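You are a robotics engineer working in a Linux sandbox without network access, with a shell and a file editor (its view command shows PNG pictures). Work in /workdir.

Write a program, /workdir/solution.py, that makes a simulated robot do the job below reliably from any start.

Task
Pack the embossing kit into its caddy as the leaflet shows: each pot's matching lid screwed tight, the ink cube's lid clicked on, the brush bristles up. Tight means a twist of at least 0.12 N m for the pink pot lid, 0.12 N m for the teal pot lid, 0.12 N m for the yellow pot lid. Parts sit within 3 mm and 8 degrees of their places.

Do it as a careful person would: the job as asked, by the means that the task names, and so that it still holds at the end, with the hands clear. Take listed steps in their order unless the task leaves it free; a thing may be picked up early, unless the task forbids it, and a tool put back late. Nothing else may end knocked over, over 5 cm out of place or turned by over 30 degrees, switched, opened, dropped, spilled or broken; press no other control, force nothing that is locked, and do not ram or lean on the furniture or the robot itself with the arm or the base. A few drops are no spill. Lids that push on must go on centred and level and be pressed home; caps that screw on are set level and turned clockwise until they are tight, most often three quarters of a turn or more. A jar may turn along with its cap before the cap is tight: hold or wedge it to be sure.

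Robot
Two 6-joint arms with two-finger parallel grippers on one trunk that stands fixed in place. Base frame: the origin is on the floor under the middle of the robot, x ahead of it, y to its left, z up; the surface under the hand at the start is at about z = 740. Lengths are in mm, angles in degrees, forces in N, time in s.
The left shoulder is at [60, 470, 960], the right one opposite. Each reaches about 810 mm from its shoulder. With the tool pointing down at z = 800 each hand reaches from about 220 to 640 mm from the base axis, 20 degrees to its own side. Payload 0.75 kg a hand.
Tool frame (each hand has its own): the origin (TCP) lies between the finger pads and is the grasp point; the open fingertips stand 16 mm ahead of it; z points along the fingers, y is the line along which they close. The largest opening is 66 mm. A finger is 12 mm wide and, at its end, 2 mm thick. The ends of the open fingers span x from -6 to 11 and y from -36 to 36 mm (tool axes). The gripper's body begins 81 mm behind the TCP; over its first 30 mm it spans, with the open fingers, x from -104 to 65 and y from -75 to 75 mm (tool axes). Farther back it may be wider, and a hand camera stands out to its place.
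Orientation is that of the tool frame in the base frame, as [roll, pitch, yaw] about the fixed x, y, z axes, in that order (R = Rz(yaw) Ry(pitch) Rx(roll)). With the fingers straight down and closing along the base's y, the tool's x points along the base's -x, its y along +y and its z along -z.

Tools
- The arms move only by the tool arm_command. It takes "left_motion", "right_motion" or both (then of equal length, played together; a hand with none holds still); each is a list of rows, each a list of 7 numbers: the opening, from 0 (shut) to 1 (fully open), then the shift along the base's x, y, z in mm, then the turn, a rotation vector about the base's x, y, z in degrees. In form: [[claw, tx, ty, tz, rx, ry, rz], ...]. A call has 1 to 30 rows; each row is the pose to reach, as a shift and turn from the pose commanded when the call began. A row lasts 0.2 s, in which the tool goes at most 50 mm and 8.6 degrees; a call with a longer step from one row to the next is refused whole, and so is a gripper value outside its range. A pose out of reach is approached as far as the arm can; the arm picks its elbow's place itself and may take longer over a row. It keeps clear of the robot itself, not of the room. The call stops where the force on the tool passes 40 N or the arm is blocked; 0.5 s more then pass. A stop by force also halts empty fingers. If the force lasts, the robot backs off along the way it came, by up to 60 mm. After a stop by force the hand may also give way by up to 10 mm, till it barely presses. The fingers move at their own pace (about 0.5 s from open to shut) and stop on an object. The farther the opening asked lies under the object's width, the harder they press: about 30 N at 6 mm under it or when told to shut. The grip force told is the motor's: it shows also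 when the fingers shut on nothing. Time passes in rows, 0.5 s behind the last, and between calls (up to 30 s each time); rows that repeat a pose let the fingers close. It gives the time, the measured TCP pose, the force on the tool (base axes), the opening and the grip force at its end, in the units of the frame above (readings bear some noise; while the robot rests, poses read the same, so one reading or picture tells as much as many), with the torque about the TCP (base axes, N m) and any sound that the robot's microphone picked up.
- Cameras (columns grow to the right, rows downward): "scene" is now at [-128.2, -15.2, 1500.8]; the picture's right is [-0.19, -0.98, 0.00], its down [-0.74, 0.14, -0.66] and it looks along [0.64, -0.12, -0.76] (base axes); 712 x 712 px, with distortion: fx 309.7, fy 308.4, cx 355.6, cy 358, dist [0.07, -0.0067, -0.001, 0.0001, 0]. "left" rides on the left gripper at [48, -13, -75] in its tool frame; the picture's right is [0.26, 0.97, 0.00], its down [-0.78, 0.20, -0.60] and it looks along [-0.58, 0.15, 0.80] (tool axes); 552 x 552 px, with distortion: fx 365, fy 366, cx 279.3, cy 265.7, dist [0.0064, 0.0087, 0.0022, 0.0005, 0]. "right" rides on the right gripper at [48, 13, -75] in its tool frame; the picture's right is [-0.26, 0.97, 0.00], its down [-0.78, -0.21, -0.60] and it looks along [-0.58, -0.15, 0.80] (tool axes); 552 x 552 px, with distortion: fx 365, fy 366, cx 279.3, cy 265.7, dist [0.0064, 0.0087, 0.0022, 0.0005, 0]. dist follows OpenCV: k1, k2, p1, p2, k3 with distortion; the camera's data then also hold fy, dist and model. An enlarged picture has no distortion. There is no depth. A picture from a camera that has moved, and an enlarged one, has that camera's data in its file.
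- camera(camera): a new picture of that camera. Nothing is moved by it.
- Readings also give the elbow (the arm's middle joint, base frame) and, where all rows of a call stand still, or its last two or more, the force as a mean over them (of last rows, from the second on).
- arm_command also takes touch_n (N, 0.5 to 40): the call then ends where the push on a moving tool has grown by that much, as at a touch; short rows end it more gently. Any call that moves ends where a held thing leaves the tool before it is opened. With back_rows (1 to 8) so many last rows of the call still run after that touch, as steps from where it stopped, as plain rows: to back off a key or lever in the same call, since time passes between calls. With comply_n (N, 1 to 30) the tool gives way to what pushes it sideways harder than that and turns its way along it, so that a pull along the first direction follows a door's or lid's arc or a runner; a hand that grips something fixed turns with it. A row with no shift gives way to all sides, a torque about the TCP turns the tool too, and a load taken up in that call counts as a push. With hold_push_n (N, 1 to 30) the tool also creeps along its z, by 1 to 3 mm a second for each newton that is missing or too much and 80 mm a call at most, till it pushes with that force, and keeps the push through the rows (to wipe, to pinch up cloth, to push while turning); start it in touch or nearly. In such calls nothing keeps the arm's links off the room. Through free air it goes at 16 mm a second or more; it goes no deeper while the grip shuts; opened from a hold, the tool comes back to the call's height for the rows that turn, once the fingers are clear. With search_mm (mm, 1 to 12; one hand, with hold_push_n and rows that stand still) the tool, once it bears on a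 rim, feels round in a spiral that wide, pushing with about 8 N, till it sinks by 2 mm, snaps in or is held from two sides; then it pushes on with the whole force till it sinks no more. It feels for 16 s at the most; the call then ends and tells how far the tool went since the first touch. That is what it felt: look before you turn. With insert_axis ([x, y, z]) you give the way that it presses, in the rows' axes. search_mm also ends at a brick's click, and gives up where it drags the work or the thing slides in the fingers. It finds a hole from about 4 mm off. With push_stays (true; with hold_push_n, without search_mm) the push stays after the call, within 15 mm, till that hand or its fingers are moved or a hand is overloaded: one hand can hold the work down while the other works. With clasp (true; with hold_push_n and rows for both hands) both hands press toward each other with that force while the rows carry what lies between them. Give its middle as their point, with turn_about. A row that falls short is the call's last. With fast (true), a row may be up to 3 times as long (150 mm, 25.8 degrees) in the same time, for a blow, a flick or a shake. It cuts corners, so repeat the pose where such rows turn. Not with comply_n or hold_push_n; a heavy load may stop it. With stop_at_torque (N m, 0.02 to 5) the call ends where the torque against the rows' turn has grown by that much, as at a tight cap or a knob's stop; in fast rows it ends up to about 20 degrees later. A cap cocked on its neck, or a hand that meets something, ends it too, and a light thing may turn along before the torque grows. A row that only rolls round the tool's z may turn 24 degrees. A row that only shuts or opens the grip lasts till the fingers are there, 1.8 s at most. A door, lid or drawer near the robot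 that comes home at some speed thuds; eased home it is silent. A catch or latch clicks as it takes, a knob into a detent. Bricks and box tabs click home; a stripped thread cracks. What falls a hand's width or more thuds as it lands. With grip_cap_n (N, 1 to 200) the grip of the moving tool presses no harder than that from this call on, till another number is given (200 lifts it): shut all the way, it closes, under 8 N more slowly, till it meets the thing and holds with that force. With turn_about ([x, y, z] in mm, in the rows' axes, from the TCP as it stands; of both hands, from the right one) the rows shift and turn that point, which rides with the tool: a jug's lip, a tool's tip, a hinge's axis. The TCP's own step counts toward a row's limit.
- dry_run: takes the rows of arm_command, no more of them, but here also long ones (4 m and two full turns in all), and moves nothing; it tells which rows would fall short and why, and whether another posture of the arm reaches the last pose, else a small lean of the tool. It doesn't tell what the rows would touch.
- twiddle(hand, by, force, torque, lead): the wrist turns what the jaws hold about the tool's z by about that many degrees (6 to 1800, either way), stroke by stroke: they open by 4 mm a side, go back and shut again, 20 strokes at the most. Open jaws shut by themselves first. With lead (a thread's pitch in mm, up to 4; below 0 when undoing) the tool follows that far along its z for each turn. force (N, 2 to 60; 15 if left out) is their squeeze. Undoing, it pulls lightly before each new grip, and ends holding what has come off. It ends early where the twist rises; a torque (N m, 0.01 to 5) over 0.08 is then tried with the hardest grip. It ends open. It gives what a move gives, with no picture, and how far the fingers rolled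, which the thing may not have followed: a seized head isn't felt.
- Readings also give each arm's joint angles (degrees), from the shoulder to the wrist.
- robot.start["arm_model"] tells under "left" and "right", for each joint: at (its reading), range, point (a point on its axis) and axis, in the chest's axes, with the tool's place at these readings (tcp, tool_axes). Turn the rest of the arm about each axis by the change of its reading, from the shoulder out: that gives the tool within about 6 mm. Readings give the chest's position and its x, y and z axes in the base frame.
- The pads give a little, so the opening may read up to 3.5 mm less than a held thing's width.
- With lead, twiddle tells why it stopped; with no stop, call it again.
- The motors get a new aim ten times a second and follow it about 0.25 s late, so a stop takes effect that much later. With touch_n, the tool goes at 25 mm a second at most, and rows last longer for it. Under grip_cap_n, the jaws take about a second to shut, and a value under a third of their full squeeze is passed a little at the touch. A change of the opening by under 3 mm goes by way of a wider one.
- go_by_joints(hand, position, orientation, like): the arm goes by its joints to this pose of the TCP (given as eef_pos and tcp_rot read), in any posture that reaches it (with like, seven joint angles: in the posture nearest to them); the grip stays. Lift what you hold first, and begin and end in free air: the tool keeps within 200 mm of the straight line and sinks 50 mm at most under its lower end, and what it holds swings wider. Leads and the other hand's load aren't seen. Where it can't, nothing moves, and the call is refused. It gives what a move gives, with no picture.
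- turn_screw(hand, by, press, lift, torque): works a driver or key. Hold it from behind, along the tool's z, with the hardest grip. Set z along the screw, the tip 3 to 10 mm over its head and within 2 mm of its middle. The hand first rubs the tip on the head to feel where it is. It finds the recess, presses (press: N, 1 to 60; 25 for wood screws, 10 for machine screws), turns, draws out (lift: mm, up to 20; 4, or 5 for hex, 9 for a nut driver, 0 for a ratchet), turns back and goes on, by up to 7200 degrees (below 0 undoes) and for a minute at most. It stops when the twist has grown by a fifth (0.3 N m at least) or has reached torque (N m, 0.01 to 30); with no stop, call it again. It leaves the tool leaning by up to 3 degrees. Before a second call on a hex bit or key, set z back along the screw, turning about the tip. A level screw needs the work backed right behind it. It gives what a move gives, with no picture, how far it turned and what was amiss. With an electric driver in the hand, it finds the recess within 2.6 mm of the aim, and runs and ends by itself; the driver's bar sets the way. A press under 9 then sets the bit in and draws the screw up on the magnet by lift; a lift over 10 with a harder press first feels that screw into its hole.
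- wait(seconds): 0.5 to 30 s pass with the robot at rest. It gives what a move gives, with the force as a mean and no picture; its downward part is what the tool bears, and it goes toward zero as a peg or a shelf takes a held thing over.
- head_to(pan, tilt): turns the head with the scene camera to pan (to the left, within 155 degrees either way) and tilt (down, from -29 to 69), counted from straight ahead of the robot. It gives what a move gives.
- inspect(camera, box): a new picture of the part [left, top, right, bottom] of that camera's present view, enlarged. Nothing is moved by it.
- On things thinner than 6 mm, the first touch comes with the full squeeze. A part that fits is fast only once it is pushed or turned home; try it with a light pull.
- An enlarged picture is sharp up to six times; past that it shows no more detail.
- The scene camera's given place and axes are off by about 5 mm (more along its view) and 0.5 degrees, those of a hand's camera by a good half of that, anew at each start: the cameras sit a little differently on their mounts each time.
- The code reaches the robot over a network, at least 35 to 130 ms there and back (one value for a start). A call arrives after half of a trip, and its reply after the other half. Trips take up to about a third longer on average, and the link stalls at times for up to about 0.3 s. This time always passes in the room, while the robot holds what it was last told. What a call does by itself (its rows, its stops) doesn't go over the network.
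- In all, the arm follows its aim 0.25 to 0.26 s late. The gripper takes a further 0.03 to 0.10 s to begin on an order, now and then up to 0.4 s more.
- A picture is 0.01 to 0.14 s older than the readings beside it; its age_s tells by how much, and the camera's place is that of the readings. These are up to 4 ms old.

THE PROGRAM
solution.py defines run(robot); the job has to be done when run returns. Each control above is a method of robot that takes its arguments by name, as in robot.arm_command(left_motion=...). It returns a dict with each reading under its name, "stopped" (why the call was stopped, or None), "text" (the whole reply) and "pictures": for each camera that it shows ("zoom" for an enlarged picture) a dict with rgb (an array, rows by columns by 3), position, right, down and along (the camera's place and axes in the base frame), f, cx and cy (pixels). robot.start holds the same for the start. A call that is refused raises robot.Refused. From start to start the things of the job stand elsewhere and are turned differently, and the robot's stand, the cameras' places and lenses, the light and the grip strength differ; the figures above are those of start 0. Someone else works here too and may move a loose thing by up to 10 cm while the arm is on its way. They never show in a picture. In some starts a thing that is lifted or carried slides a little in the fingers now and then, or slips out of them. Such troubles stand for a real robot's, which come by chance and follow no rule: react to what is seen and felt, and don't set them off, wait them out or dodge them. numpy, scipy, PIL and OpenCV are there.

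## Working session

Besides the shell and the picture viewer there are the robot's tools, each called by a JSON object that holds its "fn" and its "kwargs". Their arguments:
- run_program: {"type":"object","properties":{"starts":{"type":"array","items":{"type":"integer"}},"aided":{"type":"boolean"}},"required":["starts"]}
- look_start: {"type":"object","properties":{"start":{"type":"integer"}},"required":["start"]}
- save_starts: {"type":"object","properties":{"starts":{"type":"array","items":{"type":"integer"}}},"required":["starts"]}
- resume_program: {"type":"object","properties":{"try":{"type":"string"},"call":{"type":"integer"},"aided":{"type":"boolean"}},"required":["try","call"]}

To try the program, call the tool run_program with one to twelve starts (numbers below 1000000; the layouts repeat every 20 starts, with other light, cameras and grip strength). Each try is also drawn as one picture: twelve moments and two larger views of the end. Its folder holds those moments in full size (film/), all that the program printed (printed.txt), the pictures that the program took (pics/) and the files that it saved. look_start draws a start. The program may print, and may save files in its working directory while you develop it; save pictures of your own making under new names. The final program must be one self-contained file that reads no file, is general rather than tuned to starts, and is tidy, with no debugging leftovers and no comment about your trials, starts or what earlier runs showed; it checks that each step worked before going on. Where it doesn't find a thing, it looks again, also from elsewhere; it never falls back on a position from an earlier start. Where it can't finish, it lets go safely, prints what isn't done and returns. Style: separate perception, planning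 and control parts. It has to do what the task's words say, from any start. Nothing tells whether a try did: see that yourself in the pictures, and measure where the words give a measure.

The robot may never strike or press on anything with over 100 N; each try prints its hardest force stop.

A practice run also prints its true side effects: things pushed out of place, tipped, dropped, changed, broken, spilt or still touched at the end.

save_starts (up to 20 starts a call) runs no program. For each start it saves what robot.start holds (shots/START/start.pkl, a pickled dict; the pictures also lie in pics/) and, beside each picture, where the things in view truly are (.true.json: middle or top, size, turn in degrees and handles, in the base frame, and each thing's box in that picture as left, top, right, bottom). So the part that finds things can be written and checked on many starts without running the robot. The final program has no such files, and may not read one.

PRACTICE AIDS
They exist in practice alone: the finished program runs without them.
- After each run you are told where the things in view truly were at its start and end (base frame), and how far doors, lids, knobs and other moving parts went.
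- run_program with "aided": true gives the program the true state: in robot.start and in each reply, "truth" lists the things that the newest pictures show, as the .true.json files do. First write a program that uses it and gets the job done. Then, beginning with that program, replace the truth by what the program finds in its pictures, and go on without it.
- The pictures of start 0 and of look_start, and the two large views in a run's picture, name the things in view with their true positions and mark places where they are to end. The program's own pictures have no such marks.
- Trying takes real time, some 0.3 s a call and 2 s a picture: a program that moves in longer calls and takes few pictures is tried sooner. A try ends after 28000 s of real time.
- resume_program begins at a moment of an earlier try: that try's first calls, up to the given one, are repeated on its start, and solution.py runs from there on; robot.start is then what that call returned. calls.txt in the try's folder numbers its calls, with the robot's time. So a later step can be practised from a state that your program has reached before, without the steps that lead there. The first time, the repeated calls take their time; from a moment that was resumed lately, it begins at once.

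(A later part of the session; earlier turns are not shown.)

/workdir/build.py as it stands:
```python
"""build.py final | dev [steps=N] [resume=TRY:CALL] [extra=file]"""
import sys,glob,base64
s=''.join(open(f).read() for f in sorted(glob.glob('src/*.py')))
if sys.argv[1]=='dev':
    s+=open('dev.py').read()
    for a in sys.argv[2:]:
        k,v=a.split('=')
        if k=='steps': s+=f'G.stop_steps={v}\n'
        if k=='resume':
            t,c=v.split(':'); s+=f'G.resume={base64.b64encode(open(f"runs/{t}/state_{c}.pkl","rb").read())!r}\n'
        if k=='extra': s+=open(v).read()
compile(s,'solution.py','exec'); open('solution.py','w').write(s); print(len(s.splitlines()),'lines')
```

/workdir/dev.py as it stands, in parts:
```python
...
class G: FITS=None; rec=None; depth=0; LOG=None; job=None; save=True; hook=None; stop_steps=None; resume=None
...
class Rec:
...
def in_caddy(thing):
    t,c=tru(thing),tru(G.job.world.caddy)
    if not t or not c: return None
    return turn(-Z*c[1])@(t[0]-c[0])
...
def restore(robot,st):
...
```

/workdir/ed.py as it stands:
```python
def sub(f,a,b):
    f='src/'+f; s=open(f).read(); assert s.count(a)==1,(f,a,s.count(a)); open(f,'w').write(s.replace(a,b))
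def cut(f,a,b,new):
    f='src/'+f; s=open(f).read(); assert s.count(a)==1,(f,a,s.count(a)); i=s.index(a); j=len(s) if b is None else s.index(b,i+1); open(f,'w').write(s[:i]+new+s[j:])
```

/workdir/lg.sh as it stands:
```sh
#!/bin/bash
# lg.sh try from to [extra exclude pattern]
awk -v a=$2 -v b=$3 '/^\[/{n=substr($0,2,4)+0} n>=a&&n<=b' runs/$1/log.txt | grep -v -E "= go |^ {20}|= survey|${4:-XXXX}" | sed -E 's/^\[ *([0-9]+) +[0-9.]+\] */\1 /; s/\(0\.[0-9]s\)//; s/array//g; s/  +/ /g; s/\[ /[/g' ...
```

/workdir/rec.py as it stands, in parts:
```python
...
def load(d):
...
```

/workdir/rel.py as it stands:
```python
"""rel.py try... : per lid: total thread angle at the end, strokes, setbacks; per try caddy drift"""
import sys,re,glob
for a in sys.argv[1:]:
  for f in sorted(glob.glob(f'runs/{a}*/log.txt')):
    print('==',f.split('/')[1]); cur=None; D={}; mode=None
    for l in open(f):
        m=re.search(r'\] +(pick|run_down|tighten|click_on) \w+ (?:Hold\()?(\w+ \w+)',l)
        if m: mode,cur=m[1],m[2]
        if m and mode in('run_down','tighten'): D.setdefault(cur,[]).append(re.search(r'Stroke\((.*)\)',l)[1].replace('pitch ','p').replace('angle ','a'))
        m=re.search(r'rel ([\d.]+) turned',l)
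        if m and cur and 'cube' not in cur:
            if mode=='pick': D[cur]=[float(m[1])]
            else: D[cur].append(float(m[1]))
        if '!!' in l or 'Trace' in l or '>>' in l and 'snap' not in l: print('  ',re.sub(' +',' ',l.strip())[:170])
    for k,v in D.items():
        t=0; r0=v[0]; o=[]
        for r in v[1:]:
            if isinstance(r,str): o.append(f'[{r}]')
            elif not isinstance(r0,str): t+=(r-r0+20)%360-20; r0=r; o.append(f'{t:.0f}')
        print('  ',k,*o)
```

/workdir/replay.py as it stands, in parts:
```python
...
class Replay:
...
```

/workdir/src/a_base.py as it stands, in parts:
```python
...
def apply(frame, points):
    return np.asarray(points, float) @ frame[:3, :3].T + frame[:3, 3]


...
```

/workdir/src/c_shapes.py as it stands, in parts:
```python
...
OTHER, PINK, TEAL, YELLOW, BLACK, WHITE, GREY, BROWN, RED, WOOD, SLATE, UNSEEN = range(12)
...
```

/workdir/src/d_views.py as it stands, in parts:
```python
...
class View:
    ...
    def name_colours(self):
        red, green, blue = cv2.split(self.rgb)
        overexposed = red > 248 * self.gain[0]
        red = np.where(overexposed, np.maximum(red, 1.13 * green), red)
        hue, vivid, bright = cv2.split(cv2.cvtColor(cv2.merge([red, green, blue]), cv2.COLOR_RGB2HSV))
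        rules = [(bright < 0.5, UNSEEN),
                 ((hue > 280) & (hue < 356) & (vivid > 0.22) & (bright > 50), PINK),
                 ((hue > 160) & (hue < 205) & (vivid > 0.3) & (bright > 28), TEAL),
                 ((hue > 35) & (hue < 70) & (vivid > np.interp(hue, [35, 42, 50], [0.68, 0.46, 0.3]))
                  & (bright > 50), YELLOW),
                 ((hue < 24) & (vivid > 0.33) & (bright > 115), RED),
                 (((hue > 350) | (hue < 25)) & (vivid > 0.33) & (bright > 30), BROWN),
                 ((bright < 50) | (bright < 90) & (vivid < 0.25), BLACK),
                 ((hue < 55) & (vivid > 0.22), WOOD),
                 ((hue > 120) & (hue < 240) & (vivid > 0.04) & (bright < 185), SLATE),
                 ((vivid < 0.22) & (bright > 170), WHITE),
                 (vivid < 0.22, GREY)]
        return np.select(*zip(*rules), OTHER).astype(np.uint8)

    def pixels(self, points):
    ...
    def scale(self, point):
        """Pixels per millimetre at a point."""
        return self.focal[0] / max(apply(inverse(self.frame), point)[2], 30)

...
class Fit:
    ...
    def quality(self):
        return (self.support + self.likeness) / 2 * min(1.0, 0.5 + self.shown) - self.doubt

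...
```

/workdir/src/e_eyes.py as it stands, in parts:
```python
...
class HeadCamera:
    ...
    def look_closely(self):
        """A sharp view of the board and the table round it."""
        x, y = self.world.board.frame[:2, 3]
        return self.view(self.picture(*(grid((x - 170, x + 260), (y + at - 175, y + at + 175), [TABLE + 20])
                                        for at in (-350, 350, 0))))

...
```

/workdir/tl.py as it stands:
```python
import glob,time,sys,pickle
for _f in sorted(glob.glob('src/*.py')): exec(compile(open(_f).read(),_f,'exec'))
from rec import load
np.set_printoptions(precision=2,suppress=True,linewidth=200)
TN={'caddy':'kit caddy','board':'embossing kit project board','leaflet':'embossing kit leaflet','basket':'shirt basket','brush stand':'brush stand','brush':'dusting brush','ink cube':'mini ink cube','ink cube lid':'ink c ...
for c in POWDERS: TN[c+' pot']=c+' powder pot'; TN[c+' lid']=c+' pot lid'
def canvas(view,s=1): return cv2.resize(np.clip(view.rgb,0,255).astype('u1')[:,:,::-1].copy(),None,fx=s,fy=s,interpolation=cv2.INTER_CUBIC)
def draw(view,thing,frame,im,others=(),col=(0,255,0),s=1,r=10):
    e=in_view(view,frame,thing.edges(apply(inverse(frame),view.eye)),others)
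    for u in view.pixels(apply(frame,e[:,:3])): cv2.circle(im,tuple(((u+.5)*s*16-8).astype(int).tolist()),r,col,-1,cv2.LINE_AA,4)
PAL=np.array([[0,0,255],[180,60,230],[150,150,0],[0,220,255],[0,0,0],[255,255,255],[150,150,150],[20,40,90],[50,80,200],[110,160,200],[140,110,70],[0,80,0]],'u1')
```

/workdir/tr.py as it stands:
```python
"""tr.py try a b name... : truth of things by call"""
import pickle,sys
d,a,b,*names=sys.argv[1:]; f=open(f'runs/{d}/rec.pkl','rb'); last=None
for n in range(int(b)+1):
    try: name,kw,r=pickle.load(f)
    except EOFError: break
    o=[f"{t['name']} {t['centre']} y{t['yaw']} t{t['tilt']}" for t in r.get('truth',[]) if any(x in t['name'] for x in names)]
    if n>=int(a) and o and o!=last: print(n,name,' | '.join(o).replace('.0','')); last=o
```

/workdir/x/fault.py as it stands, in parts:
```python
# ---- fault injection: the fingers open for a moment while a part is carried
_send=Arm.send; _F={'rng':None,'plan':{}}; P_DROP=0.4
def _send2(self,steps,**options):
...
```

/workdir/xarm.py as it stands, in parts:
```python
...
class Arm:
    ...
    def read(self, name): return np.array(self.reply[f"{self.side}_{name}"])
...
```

```bash
cd /workdir; python rel.py 051; grep -E " (aim|put) (left|right)|let_go|!!" runs/051_start65/log.txt | grep -v "turned [1-9]" | sed -E 's/^\[ *([0-9]+) +[0-9.]+\] */\1 /; s/\(0\.[0-9]s\)//; s/array//g; s/  +/ /g' | cut -c1-130 | head -60;  W=170 ./lg.sh 051_start65 35 90 "home_in|press|come_down" | head -30
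```

```text
== 051_start65
   [ 71 662.5] !! put the teal pot does not go in
   pink lid [right p0 a270] 264 435 [left p-20 a36] 451 450 450
   teal lid [right p0 a270] 266 432 [right p-15 a36] 451 450 450
   yellow lid [right p0 a270] 262 431 [right p-15 a36] 450 449 449
3 aim left Hold(pink pot,left,pitch -10,cost 0.3) 3
16 put left None
33 = let_go true (([373., -23., 780.]), 160.0, 0) in caddy [-70.34 30.96 20. ] 
40 aim left Hold(teal pot,left,pitch -50,cost 3.0) 3
52 put left None
71 !! put the teal pot does not go in
79 put left None
97 = let_go true (([432., -64., 780.]), 70.0, 0) in caddy [-0.45 31.06 20. ] 
104 aim right Hold(pink pot,right,pitch -10,cost 0.2) 3
115 put right None
134 = let_go true (([375., -26., 780.]), 159.0, 0) in caddy [-68.95 30.69 20. ] 
141 aim right Hold(yellow pot,right,pitch -30,cost 1.4) 3
154 put right None
167 = let_go true (([ 492., -103., 780.]), -158.0, 0) in caddy [70.28 31.72 20. ] 
173 aim right Hold(pink lid,right,pitch 130,cost 4.6) 3
183 put right <[ 491.7 -274. 770.5] lean 90>
196 = let_go true (([ 499., -272., 770.]), -150.0, 90) in caddy [ 170.58 -104.47 10. ] rel 310.0 turned 0 
202 aim right Hold(pink lid,right,pitch 50,cost 2.8) 3
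214 put right None
231 = let_go true (([376., -24., 805.]), 121.0, 0) in caddy [-69.51 31.52 45. ] rel 39.0 turned 0 
256 = let_go true (([375., -25., 802.]), -149.0, 0) in caddy [-69.78 30.13 42. ] rel 303.0 turned 0 
329 aim right Hold(teal lid,right,pitch 130,cost 4.7) 3
340 put right <[ 511.7 -293.9 770.5] lean 90>
353 = let_go true (([ 510., -295., 770.]), 29.0, 90) in caddy [ 193.95 -117.66 10. ] rel 41.0 turned 0 
359 aim right Hold(teal lid,right,pitch 50,cost 2.8) 3
371 put right None
385 = let_go true (([433., -62., 805.]), 40.0, 0) in caddy [ 0.38 31.62 45. ] rel 29.0 turned 0 
405 = let_go true (([432., -62., 802.]), 130.0, 0) in caddy [-0.45 31.06 42. ] rel 295.0 turned 0 
481 aim right Hold(yellow lid,right,pitch 130,cost 4.8) 3
492 put right <[ 411.7 -274.2 770.5] lean 90>
507 = let_go true (([ 411., -277., 770.]), -151.0, 90) in caddy [ 103.2 -158.37 10. ] rel 353.0 turned 0 
513 aim right Hold(yellow lid,right,pitch 40,cost 2.8) 3
526 put right None
541 = let_go true (([ 491., -101., 805.]), -159.0, 0) in caddy [69.72 32.55 45. ] rel 2.0 turned 0 
559 = let_go true (([ 490., -102., 802.]), -65.0, 0) in caddy [69.45 31.16 42. ] rel 264.0 turned 0 
632 aim left Hold(ink cube,left,pitch -20,cost 2.2) 3
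643 put left None
660 = let_go true (([365., -96., 770.]), 56.0, 0) in caddy [-36.71 -33.2 10. ] 
667 aim right Hold(ink cube lid,right,pitch 30,cost 3.7) 3
670 aim right Hold(ink cube lid,right,pitch 40,cost 3.6) 3
680 put right <[ 511.9 -353.9 755. ] lean 0>
694 = let_go true (([ 515., -354., 755.]), 179.0, 0) in caddy [ 231.92 -163.22 -5. ] rel 237.0 turned 0 
700 aim right Hold(ink cube lid,right,pitch 0,cost 0.1) 3
712 put right None
728 = let_go true (([365., -96., 784.]), -124.0, 0) in caddy [-36.71 -33.2 24. ] rel 180.0 turned 0 
734 aim right Hold(brush,right,pitch -50,cost 3.6) 3
749 put right None
768 = let_go true (([ 453., -155., 805.]), 125.0, 0) in caddy [ 69.24 -32.91 45. ] 
40 carry teal pot
40 aim left Hold(teal pot,left,pitch -50,cost 3.0) 3
43 = measure teal pot sup 0.86 like 0.66 shown 1.00 doubt 0.01 at [408. 123.6 769.2] lean 90.0 ERR [1.2 1. 0.3] tilt 90 
43 pick left Hold(teal pot,left,pitch -50,cost 3.0) <[402.6 117.8 776.3] lean 140>
49 = lower () left -1.9 miss [-1.09 1. -1.85] turn [1.1 0.2 0.1] F [-6.4 9.9 4.8] 
50 = grip gap 38.2 force 33.0 
52 = grasp_on change [0.1 -0.1 -1.4 -0.1 -1.4 0.2] sup [0.25, 0.75, 0.75, 0.41, 0.4, 0.73, 0.24] at [407.5 123.9 789.6] lean 88.8 ERR [0.6 1. 1.7] tilt 90 
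52 put left None
55 = grasp_on change [0. 0.1 0. 0.1 0.3 -0.1] sup [0.33, 0.46, 0.71, 0.42, 0.43, 0.71, 0.19] at [365.6 -39.9 852.5] lean 0.6 ERR [-0.8 -0.5 -0.4] tilt 2 
55 = measure caddy sup 0.96 like 0.87 shown 0.33 doubt 0.00 at [409.6 -88.1 759.5] lean 0.0 yaw -33.5 TRUE (([414., -88., 760.]), -34.0, 0) 
55 hover left <[426.7 -62.2 779.5] lean 0> <[423.7 -60.5 788.8] lean 132> 25
57 = grasp_on change [0.1 -0.1 -1. -0.2 -1.2 0.3] sup [0.36, 0.39, 0.65, 0.67, 0.34, 0.51, 0.19] at [425.4 -60.5 803.6] lean 1.0 ERR [-2.4 0.1 1.1] tilt 2 
58 = lower (20,) left 17.0 miss [-0.6 2.22 17.03] turn [0.3 -1.1 0.4] F [-5.3 11.5 4.9] 
68 = lower () left 5.8 miss [1.4 -1.38 5.79] turn [-0.3 -2.6 -0.5] F [-6.8 11.3 13.3] 
71 = lower () left 6.1 miss [1.62 -1.35 6.1 ] turn [-0.8 -2.4 0.2] F [-2. 1.8 15. ] 
71 !! put the teal pot does not go in
71 STEP
73 carry_on left
79 = grasp_on change [-0.1 -0. 1. 0. 1.1 -0. ] sup [0.27, 0.27, 0.78, 0.78, 0.75, 0.75, 0.34] at [407.8 123.4 794. ] lean 88.7 ERR [1.8 0.2 2. ] tilt 90 
79 put left None
82 = grasp_on change [0. 0.1 -0. 0.1 0.2 -0.1] sup [0.3, 0.45, 0.7, 0.39, 0.39, 0.7, 0.22] at [366.8 -40.7 850.1] lean 0.4 ERR [-1. -0.2 0.1] tilt 2 
82 = measure caddy sup 0.95 like 0.83 shown 0.33 doubt 0.00 at [411. -88.9 759.4] lean 0.0 yaw -33.4 TRUE (([415., -90., 760.]), -34.0, 0) 
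82 hover left <[428.1 -63. 779.4] lean 0> <[425. -61.5 788.9] lean 132> 25
84 = grasp_on change [0.1 0. -0.3 -0.1 0.1 0.1] sup [0.38, 0.43, 0.65, 0.68, 0.43, 0.66, 0.24] at [426.4 -62.8 804. ] lean 0.8 ERR [-1.1 -0.8 0.6] tilt 2 
85 = lower (20,) left 18.5 miss [0.51 0.41 18.5 ] turn [0.7 0.4 0.4] F [-6.1 13.2 4.5] 
```

```bash
cd /workdir && awk '/^\[/{n=substr($0,2,4)+0} n>=97&&n<=118' runs/051_start65/log.txt | cut -c1-190 | grep -v "= go" | head -30; python tr.py 051_start65 30 110 "pink powder" | head -20
```

```text
[  97  704.1]       = let_go true (array([432., -64., 780.]), 70.0, 0) in caddy [-0.45 31.06 20.  ] (0.0s)
[  97  704.1] STEP
[ 104  715.8]   = survey 
                    caddy              at [411.7 -89.3 759.8] lean 0.1 yaw -33.5 TRUE (array([415., -90., 760.]), -34.0, 0)
                    brush stand        at [ 414.7 -390.   759.9] lean 0.0 ERR [-1.6 -0.8  0.3] tilt 0
                    pink pot           at [371.6 -22.1 783. ] lean 10.4 ERR [0.1 0.7 0.1] tilt 10
                    teal pot      sits at [428.8 -63.1 779.7] lean 0.7 ERR [ 0.2  0.2 -0.1] tilt 0
                    yellow pot         at [284.6 164.3 773. ] lean 0.0 ERR [ 0.6  1.3 -0.1] tilt 0
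                    pink lid           at [ 514.2 -313.1  755. ] lean 180.0 ERR [-0.1 -0.9  0.4] tilt 180
                    teal lid           at [ 513.3 -370.2  755. ] lean 180.0 ERR [-0.4 -1.3  0.4] tilt 180
                    yellow lid         at [ 396.5 -255.9  755. ] lean 180.0 ERR [-0.3 -0.8  0.3] tilt 180
                    ink cube           at [505.8 207.3 763.2] lean 0.1 ERR [1.7 0.7 0.2] tilt 0
                    ink cube lid       at [ 332.1 -161.2  769.3] lean 89.9 ERR [-0.1 -0.3  0.4] tilt 90
                    brush              at [ 288.3 -328.6  757. ] lean 90.0 ERR [-1.8 -0.2  0.3] tilt 89 (1.6s)
[ 104  715.8] carry  pink pot
[ 104  715.8]   aim right Hold(pink pot,right,pitch -10,cost 0.2) 3
[ 107  726.1]       = measure pink pot sup 0.62 like 0.50 shown 0.84 doubt 0.45 at [371.3 -22.3 782.9] lean 9.7 ERR [-0.   0.4 -0. ] tilt 10 (0.3s)
[ 107  726.1]   pick right Hold(pink pot,right,pitch -10,cost 0.2) <[372.8 -19.4 792. ] lean 178>
[ 109  729.5]         = home_in miss [ 0.   -0.07 13.1 ] (0.0s)
[ 112  733.2]         = lower () left 0.3 miss [0.14 0.21 0.29] turn [ 0.1 -0.4  0. ] F [-4.4 -6.   3.7] (0.0s)
[ 112  733.2]       = come_down miss [ 0.1  0.2  0.3  0.1 -0.4  0. ] (0.0s)
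[ 113  734.8]       = grip gap 38.4 force 33.1 (0.0s)
[ 115  736.6]       = grasp_on change [ 0.   0.1 -0.1 -0.6  0.4  0.1] sup [0.94, 0.94, 0.94, 0.94, 0.33, 0.94, 0.23] at [370.5 -23.7 802.2] lean 9.7 ERR [-0.6 -2.4  0.3] tilt 10 (0.4s)
[ 115  736.6]   put right None
[ 117  739.5]       = grasp_on change [-0.1 -0.   0.1 -0.  -0.   0. ] sup [0.94, 0.94, 0.94, 0.94, 0.36, 0.94, 0.94] at [366.6 -27.8 866.7] lean 0.7 ERR [-0.4 -2.4  0.8] tilt 1 (0.4s)
[ 117  739.5]       = measure caddy sup 0.89 like 0.64 shown 0.36 doubt 0.00 at [411.  -90.1 760.1] lean 0.1 yaw -33.1 TRUE (array([415., -91., 760.]), -33.0, 0) (0.2s)
[ 117  739.5]     hover right <[369.3 -25.9 780. ] lean 0> <[371.8 -22.8 789.5] lean 169> 25
30 arm_command pink powder pot [373, -24, 780] y160 t0
32 arm_command pink powder pot [373, -23, 780] y160 t0
66 arm_command pink powder pot [374, -24, 780] y160 t1
67 arm_command pink powder pot [375, -24, 780] y160 t1
68 arm_command pink powder pot [375, -25, 780] y160 t1
73 arm_command pink powder pot [374, -25, 780] y160 t0
93 arm_command pink powder pot [374, -25, 780] y160 t1
95 arm_command pink powder pot [375, -26, 780] y160 t1
96 arm_command pink powder pot [376, -23, 783] y161 t10
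97 arm_command pink powder pot [375, -23, 783] y161 t10
```

```bash
cd /workdir && python t7.py -v brush 048_start66:759 | cut -c1-200 | tail -22; python t7.py -v "ink cube" 048_start73:546 | cut -c1-200 | tail -12; cat > t20.py <<'EOF'
"""t20.py try:state:name ... : head crop round the true place, with colour names -> v/a.png"""
exec(open('replay.py').read())
G.LOG=open('/dev/null','w'); G.save=False; cols=[]
for a in sys.argv[1:]:
    d,n,name=a.split(':'); n=int(n); R=load(d); st=pickle.load(open(f'runs/{d}/state_{n}.pkl','rb'))
    k=next(i for i in range(n+1,len(R)) if R[i][0]=='inspect'); rec=Rec(Replay(R,k-1,k+2)); rec.n=k-1
    for _,_,r in R[:k]:
        for t in r.get('truth',[]): rec.truth[t['name']]=t
    job=G.job=restore(rec,st); w=job.world; v=job.head.look_closely(); p=next(t for t in w.things if t.name==name)
    c=apply(w.caddy.frame,in_caddy(p)); u=v.pixels(c).astype(int); r=int(v.scale(c)*p.radius*1.8); l,t=np.maximum(u-r,0)
    cols.append(np.vstack([cv2.resize(x[t:t+2*r,l:l+2*r],(360,360),interpolation=i) for x,i in((canvas(v),2),(PAL[v.colours],0))]))
cv2.imwrite('v/a.png',np.hstack(cols))
EOF
python t20.py 048_start66:759:brush 048_start66:820:brush "048_start73:546:ink cube"
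```

```text
0 surveys
0 surveys
```

View /workdir/v/a.png

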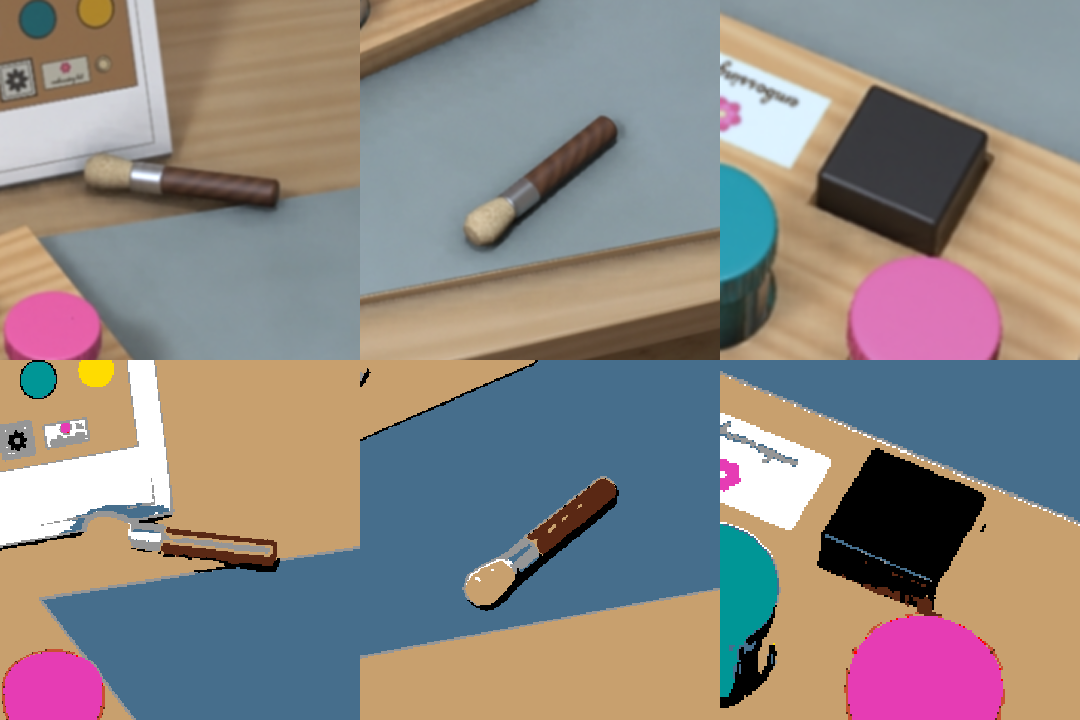

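```bash
cd /workdir && python t7.py -v brush 048_start66:766 | cut -c1-200 | tail -26; python t7.py -v "ink cube" 048_start73:551 | cut -c1-200 | tail -8; grep -E "^ +ink cube  " runs/048_start73/log.txt | tail -13 | head -4
```

```text
    [535.74  -4.52 804.08] lean 0.0 at [537.5  -4.5 804.3] lean 0.3 ERR [268.1  38.3  51.4] tilt 95 sup 0.25 like -0.56 shown 0.88 doubt 0.00 credit 0.22 merit -0.15
    [535.92  -5.42 804.11] lean 1.8 at [537.6  -4.9 804.4] lean 1.2 ERR [267.7  38.3  51.5] tilt 95 sup 0.25 like -0.55 shown 0.88 doubt 0.00 credit 0.22 merit -0.15
    [ 479.01 -427.72  798.39] lean 0.0 at [ 478.9 -427.7  798.5] lean 0.0 ERR [-124.8  206.    45.4] tilt 95 sup 0.24 like -0.05 shown 0.84 doubt 0.00 credit 0.22 merit 0.10
    [ 478.91 -429.93  799.17] lean 4.2 at [ 479.2 -430.1  798.8] lean 4.2 ERR [-127.2  206.4   45.8] tilt 95 sup 0.27 like 0.13 shown 0.85 doubt 0.00 credit 0.18 merit 0.20
    [249.02 340.47 789.71] lean 0.0 at [249.1 340.6 789.5] lean 0.0 ERR [676.8 225.8  36.9] tilt 95 sup 0.18 like 0.91 shown 0.33 doubt 0.00 credit 0.22 merit 0.45
    [254.44 335.95 790.45] lean 1.5 at [254.9 336.7 789.5] lean 0.0 ERR [671.6 221.3  36.9] tilt 95 sup 0.10 like 0.62 shown 0.47 doubt 0.00 credit 0.22 merit 0.35
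    [ 635.29 -248.43  800.53] lean 0.8 at [ 647.6 -251.9  789.5] lean 0.1 ERR [ 0.4 -2.9 36.4] tilt 95 sup 0.31 like -0.07 shown 1.00 doubt 0.00 credit 0.22 merit 0.12
    [ 632.94 -248.43  796.17] lean 3.1 at [ 631.4 -247.5  798.5] lean 0.3 ERR [ 9.  11.5 45.4] tilt 95 sup 0.30 like -0.09 shown 1.00 doubt 0.00 credit 0.10 merit 0.11
    [ 622.07 -289.55  801.53] lean 0.1 at [ 625.4 -290.7  798.5] lean 0.0 ERR [-31.2  28.7  45.4] tilt 95 sup 0.20 like -0.07 shown 1.00 doubt 0.00 credit 0.10 merit 0.06
    [ 619.11 -288.53  797.77] lean 8.9 at [ 617.9 -288.1  798.9] lean 8.9 ERR [-26.7  35.2  45.8] tilt 95 sup 0.21 like -0.01 shown 1.00 doubt 0.00 credit 0.06 merit 0.10
    [ 641.84 -250.38  794.34] lean 0.8 at [ 647.3 -251.8  789.5] lean 0.1 ERR [ 0.6 -2.6 36.4] tilt 95 sup 0.32 like -0.05 shown 1.00 doubt 0.00 credit 0.22 merit 0.13
    [ 638.05 -252.3   790.95] lean 11.0 at [ 639.4 -252.7  789.8] lean 11.0 ERR [ 1.9  5.2 36.7] tilt 95 sup 0.39 like -0.15 shown 1.00 doubt 0.00 credit 0.06 merit 0.12
    [ 637.97 -250.25  747.31] lean 89.9 at [ 637.3 -250.1  748. ] lean 90.0 ERR [ 5.   6.5 -5.1] tilt 95 sup 0.67 like 0.13 shown 1.00 doubt 0.00 credit 0.16 merit 0.40
    [ 638.94 -250.18  749.42] lean 87.0 at [ 640.5 -250.6  748. ] lean 90.0 ERR [ 3.6  3.6 -5.1] tilt 95 sup 0.59 like 0.17 shown 1.00 doubt 0.00 credit 0.16 merit 0.38
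    [ 625.21 -286.6   757.74] lean 90.0 at [ 626.1 -286.9  756.9] lean 90.0 ERR [-27.6  27.1   3.8] tilt 95 sup 0.51 like 0.08 shown 1.00 doubt 0.00 credit 0.04 merit 0.29
    [ 624.4  -286.1   755.82] lean 95.6 at [ 619.7 -284.5  760.3] lean 95.7 ERR [-23.6  32.5   7.2] tilt 95 sup 0.49 like 0.04 shown 1.00 doubt 0.00 credit -0.01 merit 0.26
    [249.24 340.23 789.52] lean 0.2 at [249.2 340.2 789.5] lean 0.0 ERR [676.5 225.8  36.9] tilt 95 sup 0.18 like 0.91 shown 0.33 doubt 0.00 credit 0.22 merit 0.45
    [249.25 336.31 787.52] lean 17.8 at [248.5 335.5 789.2] lean 17.8 ERR [672.2 227.8  36.6] tilt 95 sup 0.08 like 1.00 shown 0.30 doubt 0.00 credit 0.06 merit 0.43
    [257.52 357.95 789.28] lean 0.2 at [257.4 357.8 789.5] lean 0.0 ERR [691.3 213.3  36.9] tilt 95 sup 0.24 like 0.60 shown 0.42 doubt 0.00 credit 0.22 merit 0.38
    [257.71 357.67 789.53] lean 16.0 at [257.8 357.8 789.3] lean 16.0 ERR [691.2 212.9  36.7] tilt 95 sup 0.06 like 0.88 shown 0.43 doubt 0.00 credit 0.06 merit 0.44
    [ 625.3  -245.37  804.62] lean 0.9 at [ 632.3 -247.3  798.5] lean 0.1 ERR [ 9.  10.6 45.4] tilt 95 sup 0.28 like -0.05 shown 1.00 doubt 0.00 credit 0.10 merit 0.12
    [ 619.29 -245.4   799.6 ] lean 13.9 at [ 620.3 -245.7  798.7] lean 13.9 ERR [13.6 21.8 45.6] tilt 95 sup 0.31 like 0.04 shown 1.00 doubt 0.00 credit 0.06 merit 0.18
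    [ 635.25 -219.5   797.62] lean 179.5 at [ 644.2 -222.   789.5] lean 180.0 ERR [30.2 -7.5 36.4] tilt 95 sup 0.26 like -0.41 shown 1.00 doubt 0.00 credit 0.10 merit -0.08
    [ 630.3  -228.59  797.8 ] lean 168.8 at [ 639.4 -231.1  789.6] lean 168.9 ERR [22.7 -0.5 36.5] tilt 95 sup 0.34 like -0.48 shown 1.00 doubt 0.00 credit -0.06 merit -0.07
048_start66 766 2s: brush  None sup 0.18 like 0.91 shown 0.33 q 0.45
1 surveys
    [407.61 -78.43 768.41] lean 179.9 at [406.4 -78.2 770.1] lean 180.0 ERR [0.7 0.2 0.2] tilt 180 sup 0.94 like 0.84 shown 0.77 doubt 0.00 credit 0.10 merit 0.99
    [407.55 -78.53 768.41] lean 179.2 at [406.4 -78.2 770.1] lean 180.0 ERR [0.7 0.2 0.2] tilt 180 sup 0.94 like 0.87 shown 0.77 doubt 0.00 credit 0.10 merit 1.00
    [397.69 -78.03 778.77] lean 0.1 at [404.9 -79.1 769. ] lean 0.5 ERR [-0.8  1.2 -0.8] tilt 180 sup 0.39 like -0.52 shown 0.71 doubt 0.00 credit 0.22 merit -0.06
    [393.86 -76.24 789.91] lean 10.2 at [394.1 -76.3 789.6] lean 10.2 ERR [-3.3 12.1 19.8] tilt 180 sup 0.62 like -0.42 shown 0.72 doubt 0.00 credit 0.06 merit 0.10
048_start73 551 1s: ink cube NOT SITTING at [406.4 -78.2 770.1] lean 180.0 ERR [0.7 0.2 0.2] tilt 180 sup 0.94 like 0.87 shown 0.77 q 0.90
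1 surveys
                    ink cube           at [406.5 -78.2 770. ] lean 180.0 ERR [0.7 0.1 0.2] tilt 180
                    ink cube           at [406.4 -78.2 770.1] lean 180.0 ERR [0.7 0.2 0.2] tilt 180
                    ink cube           at [406.4 -78.2 770.1] lean 180.0 ERR [0.7 0.2 0.2] tilt 180
                    ink cube           at [406.4 -78.2 770.1] lean 180.0 ERR [0.7 0.2 0.2] tilt 180
```

```bash
cd /workdir && cat > /tmp/e.py <<'EOF'
from ed import *
sub('d_views.py','''(((hue > 350) | (hue < 25)) & (vivid > 0.33) & (bright > 30), BROWN),''','''(((hue > 350) | (hue < 25)) & (vivid > 0.33) & (bright > 30), BROWN),
                 ((hue < 20) & (vivid > 0.18) & (bright > 60) & (bright < 150), BROWN),''')
sub('d_views.py','return (self.support + self.likeness) / 2 *','return (self.support + min(self.likeness, 2 * self.support)) / 2 *')
EOF
PYTHONPATH=. python /tmp/e.py; python t7.py -v brush 048_start66:766 | cut -c1-200 | sort -k1 | awk '$NF>0.3' | tail; timeout 550 python t7.py 047_start45 047_start52 046_start48 048_start66 048_start64 | cut -c1-200
```

```text
    [ 619.67 -286.87  759.74] lean 78.9 at [ 620.8 -287.3  758.7] lean 78.9 ERR [-26.6  32.2   5.6] tilt 95 sup 0.51 like 0.30 shown 1.00 doubt 0.00 credit 0.01 merit 0.40
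    [ 620.28 -287.24  759.1 ] lean 89.8 at [ 622.5 -288.   756.9] lean 90.0 ERR [-27.8  30.8   3.8] tilt 95 sup 0.75 like 0.30 shown 1.00 doubt 0.00 credit 0.04 merit 0.57
    [ 636.36 -290.84  745.03] lean 90.1 at [ 624.  -286.5  756.9] lean 90.0 ERR [-26.7  28.9   3.8] tilt 95 sup 0.50 like 0.31 shown 1.00 doubt 0.00 credit 0.16 merit 0.40
    [ 636.55 -291.19  743.6 ] lean 90.7 at [ 622.8 -286.4  756.9] lean 90.0 ERR [-26.3  30.1   3.8] tilt 95 sup 0.53 like 0.24 shown 1.00 doubt 0.00 credit 0.16 merit 0.38
    [ 640.88 -251.3   744.52] lean 89.9 at [ 637.3 -250.2  748. ] lean 90.0 ERR [ 4.8  6.6 -5.1] tilt 95 sup 0.65 like 0.42 shown 1.00 doubt 0.00 credit 0.16 merit 0.70
    [ 641.77 -251.14  746.69] lean 87.6 at [ 640.4 -250.8  748. ] lean 90.0 ERR [ 3.5  3.7 -5.1] tilt 95 sup 0.60 like 0.53 shown 1.00 doubt 0.00 credit 0.16 merit 0.72
    [ 649.73 -255.47  745.22] lean 94.4 at [ 642.5 -253.3  752.1] lean 94.5 ERR [ 0.5  2.4 -1. ] tilt 95 sup 0.51 like 0.37 shown 1.00 doubt 0.00 credit 0.12 merit 0.44
    [ 653.43 -256.52  742.96] lean 90.1 at [ 640.  -252.5  755.7] lean 90.0 ERR [2.  4.6 2.6] tilt 95 sup 0.47 like 0.34 shown 1.00 doubt 0.00 credit 0.04 merit 0.41
048_start66 766 1s: brush  at [ 640.4 -250.8  748. ] lean 90.0 ERR [ 3.5  3.7 -5.1] tilt 95 sup 0.60 like 0.53 shown 1.00 q 0.56
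1 surveys
048_start66 766 1s: brush  at [ 640.4 -250.8  748. ] lean 90.0 ERR [ 3.5  3.7 -5.1] tilt 95 sup 0.60 like 0.53 shown 1.00 q 0.56
048_start66 772 2s: brush  at [ 640.4 -250.7  748. ] lean 90.0 ERR [ 3.5  3.8 -5.1] tilt 95 sup 0.60 like 0.48 shown 1.00 q 0.54
102 surveys
```

```bash
cd /workdir && python build.py dev resume=048_start73:551
```

```text
2079 lines
```

{"fn": "resume_program", "kwargs": {"try": "048_start73", "call": 551, "aided": true}}

```text
start 73: the program ran to its end; ended at 1331 s after 184 calls; force stops 0; side effects: none; picture: runs/052_start73/film.png
truly, at the start (base frame, mm): kit caddy middle [392.0, -27.0, 760.0], turned 63.0 degrees; pink powder pot middle [340.0, 238.0, 773.0], turned 127.0 degrees; teal powder pot middle [540.0, 236.0, 773.0], turned -179.0 degrees; yellow powder pot middle [556.0, 323.0, 773.0], turned 79.0 degrees; mini ink cube middle [329.0, 176.0, 763.0], turned 87.0 degrees; dusting brush middle [455.0, -346.0, 803.0], turned 90.0 degrees; pink pot lid middle [540.0, -58.0, 755.0], turned 98.0 degrees; teal pot lid middle [599.0, -297.0, 753.0], turned 22.0 degrees; yellow pot lid middle [322.0, -259.0, 755.0], turned 35.0 degrees; ink cube lid middle [450.0, -260.0, 755.0], turned -169.0 degrees; embossing kit project board middle [439.0, -32.0, 744.0], turned -90.0 degrees; brush stand middle [455.0, -346.0, 760.0], turned -90.0 degrees
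truly, at the end (base frame, mm): kit caddy middle [390.0, -25.0, 760.0], turned 62.0 degrees; pink powder pot middle [329.0, -73.0, 780.0], turned 114.0 degrees; teal powder pot middle [362.0, -10.0, 780.0], turned 64.0 degrees; yellow powder pot middle [394.0, 52.0, 780.0], turned -60.0 degrees; mini ink cube middle [402.0, -73.0, 770.0], turned -27.0 degrees; dusting brush middle [451.0, 22.0, 805.0], turned 179.0 degrees; pink pot lid middle [329.0, -73.0, 801.0], turned -109.0 degrees; teal pot lid middle [362.0, -10.0, 801.0], turned -132.0 degrees; yellow pot lid middle [394.0, 52.0, 801.0], turned 93.0 degrees; ink cube lid middle [402.0, -73.0, 784.0], turned 152.0 degrees; brush stand middle [455.0, -346.0, 760.0], turned -90.0 degrees
The kit is packed.
calls 184 clock 1330.3 cpu 19
```

```bash
cd /workdir && sed -i 's/P_DROP=0.4/P_DROP=0.6/' x/fault.py && python build.py dev extra=x/fault.py
```

```text
2097 lines
```

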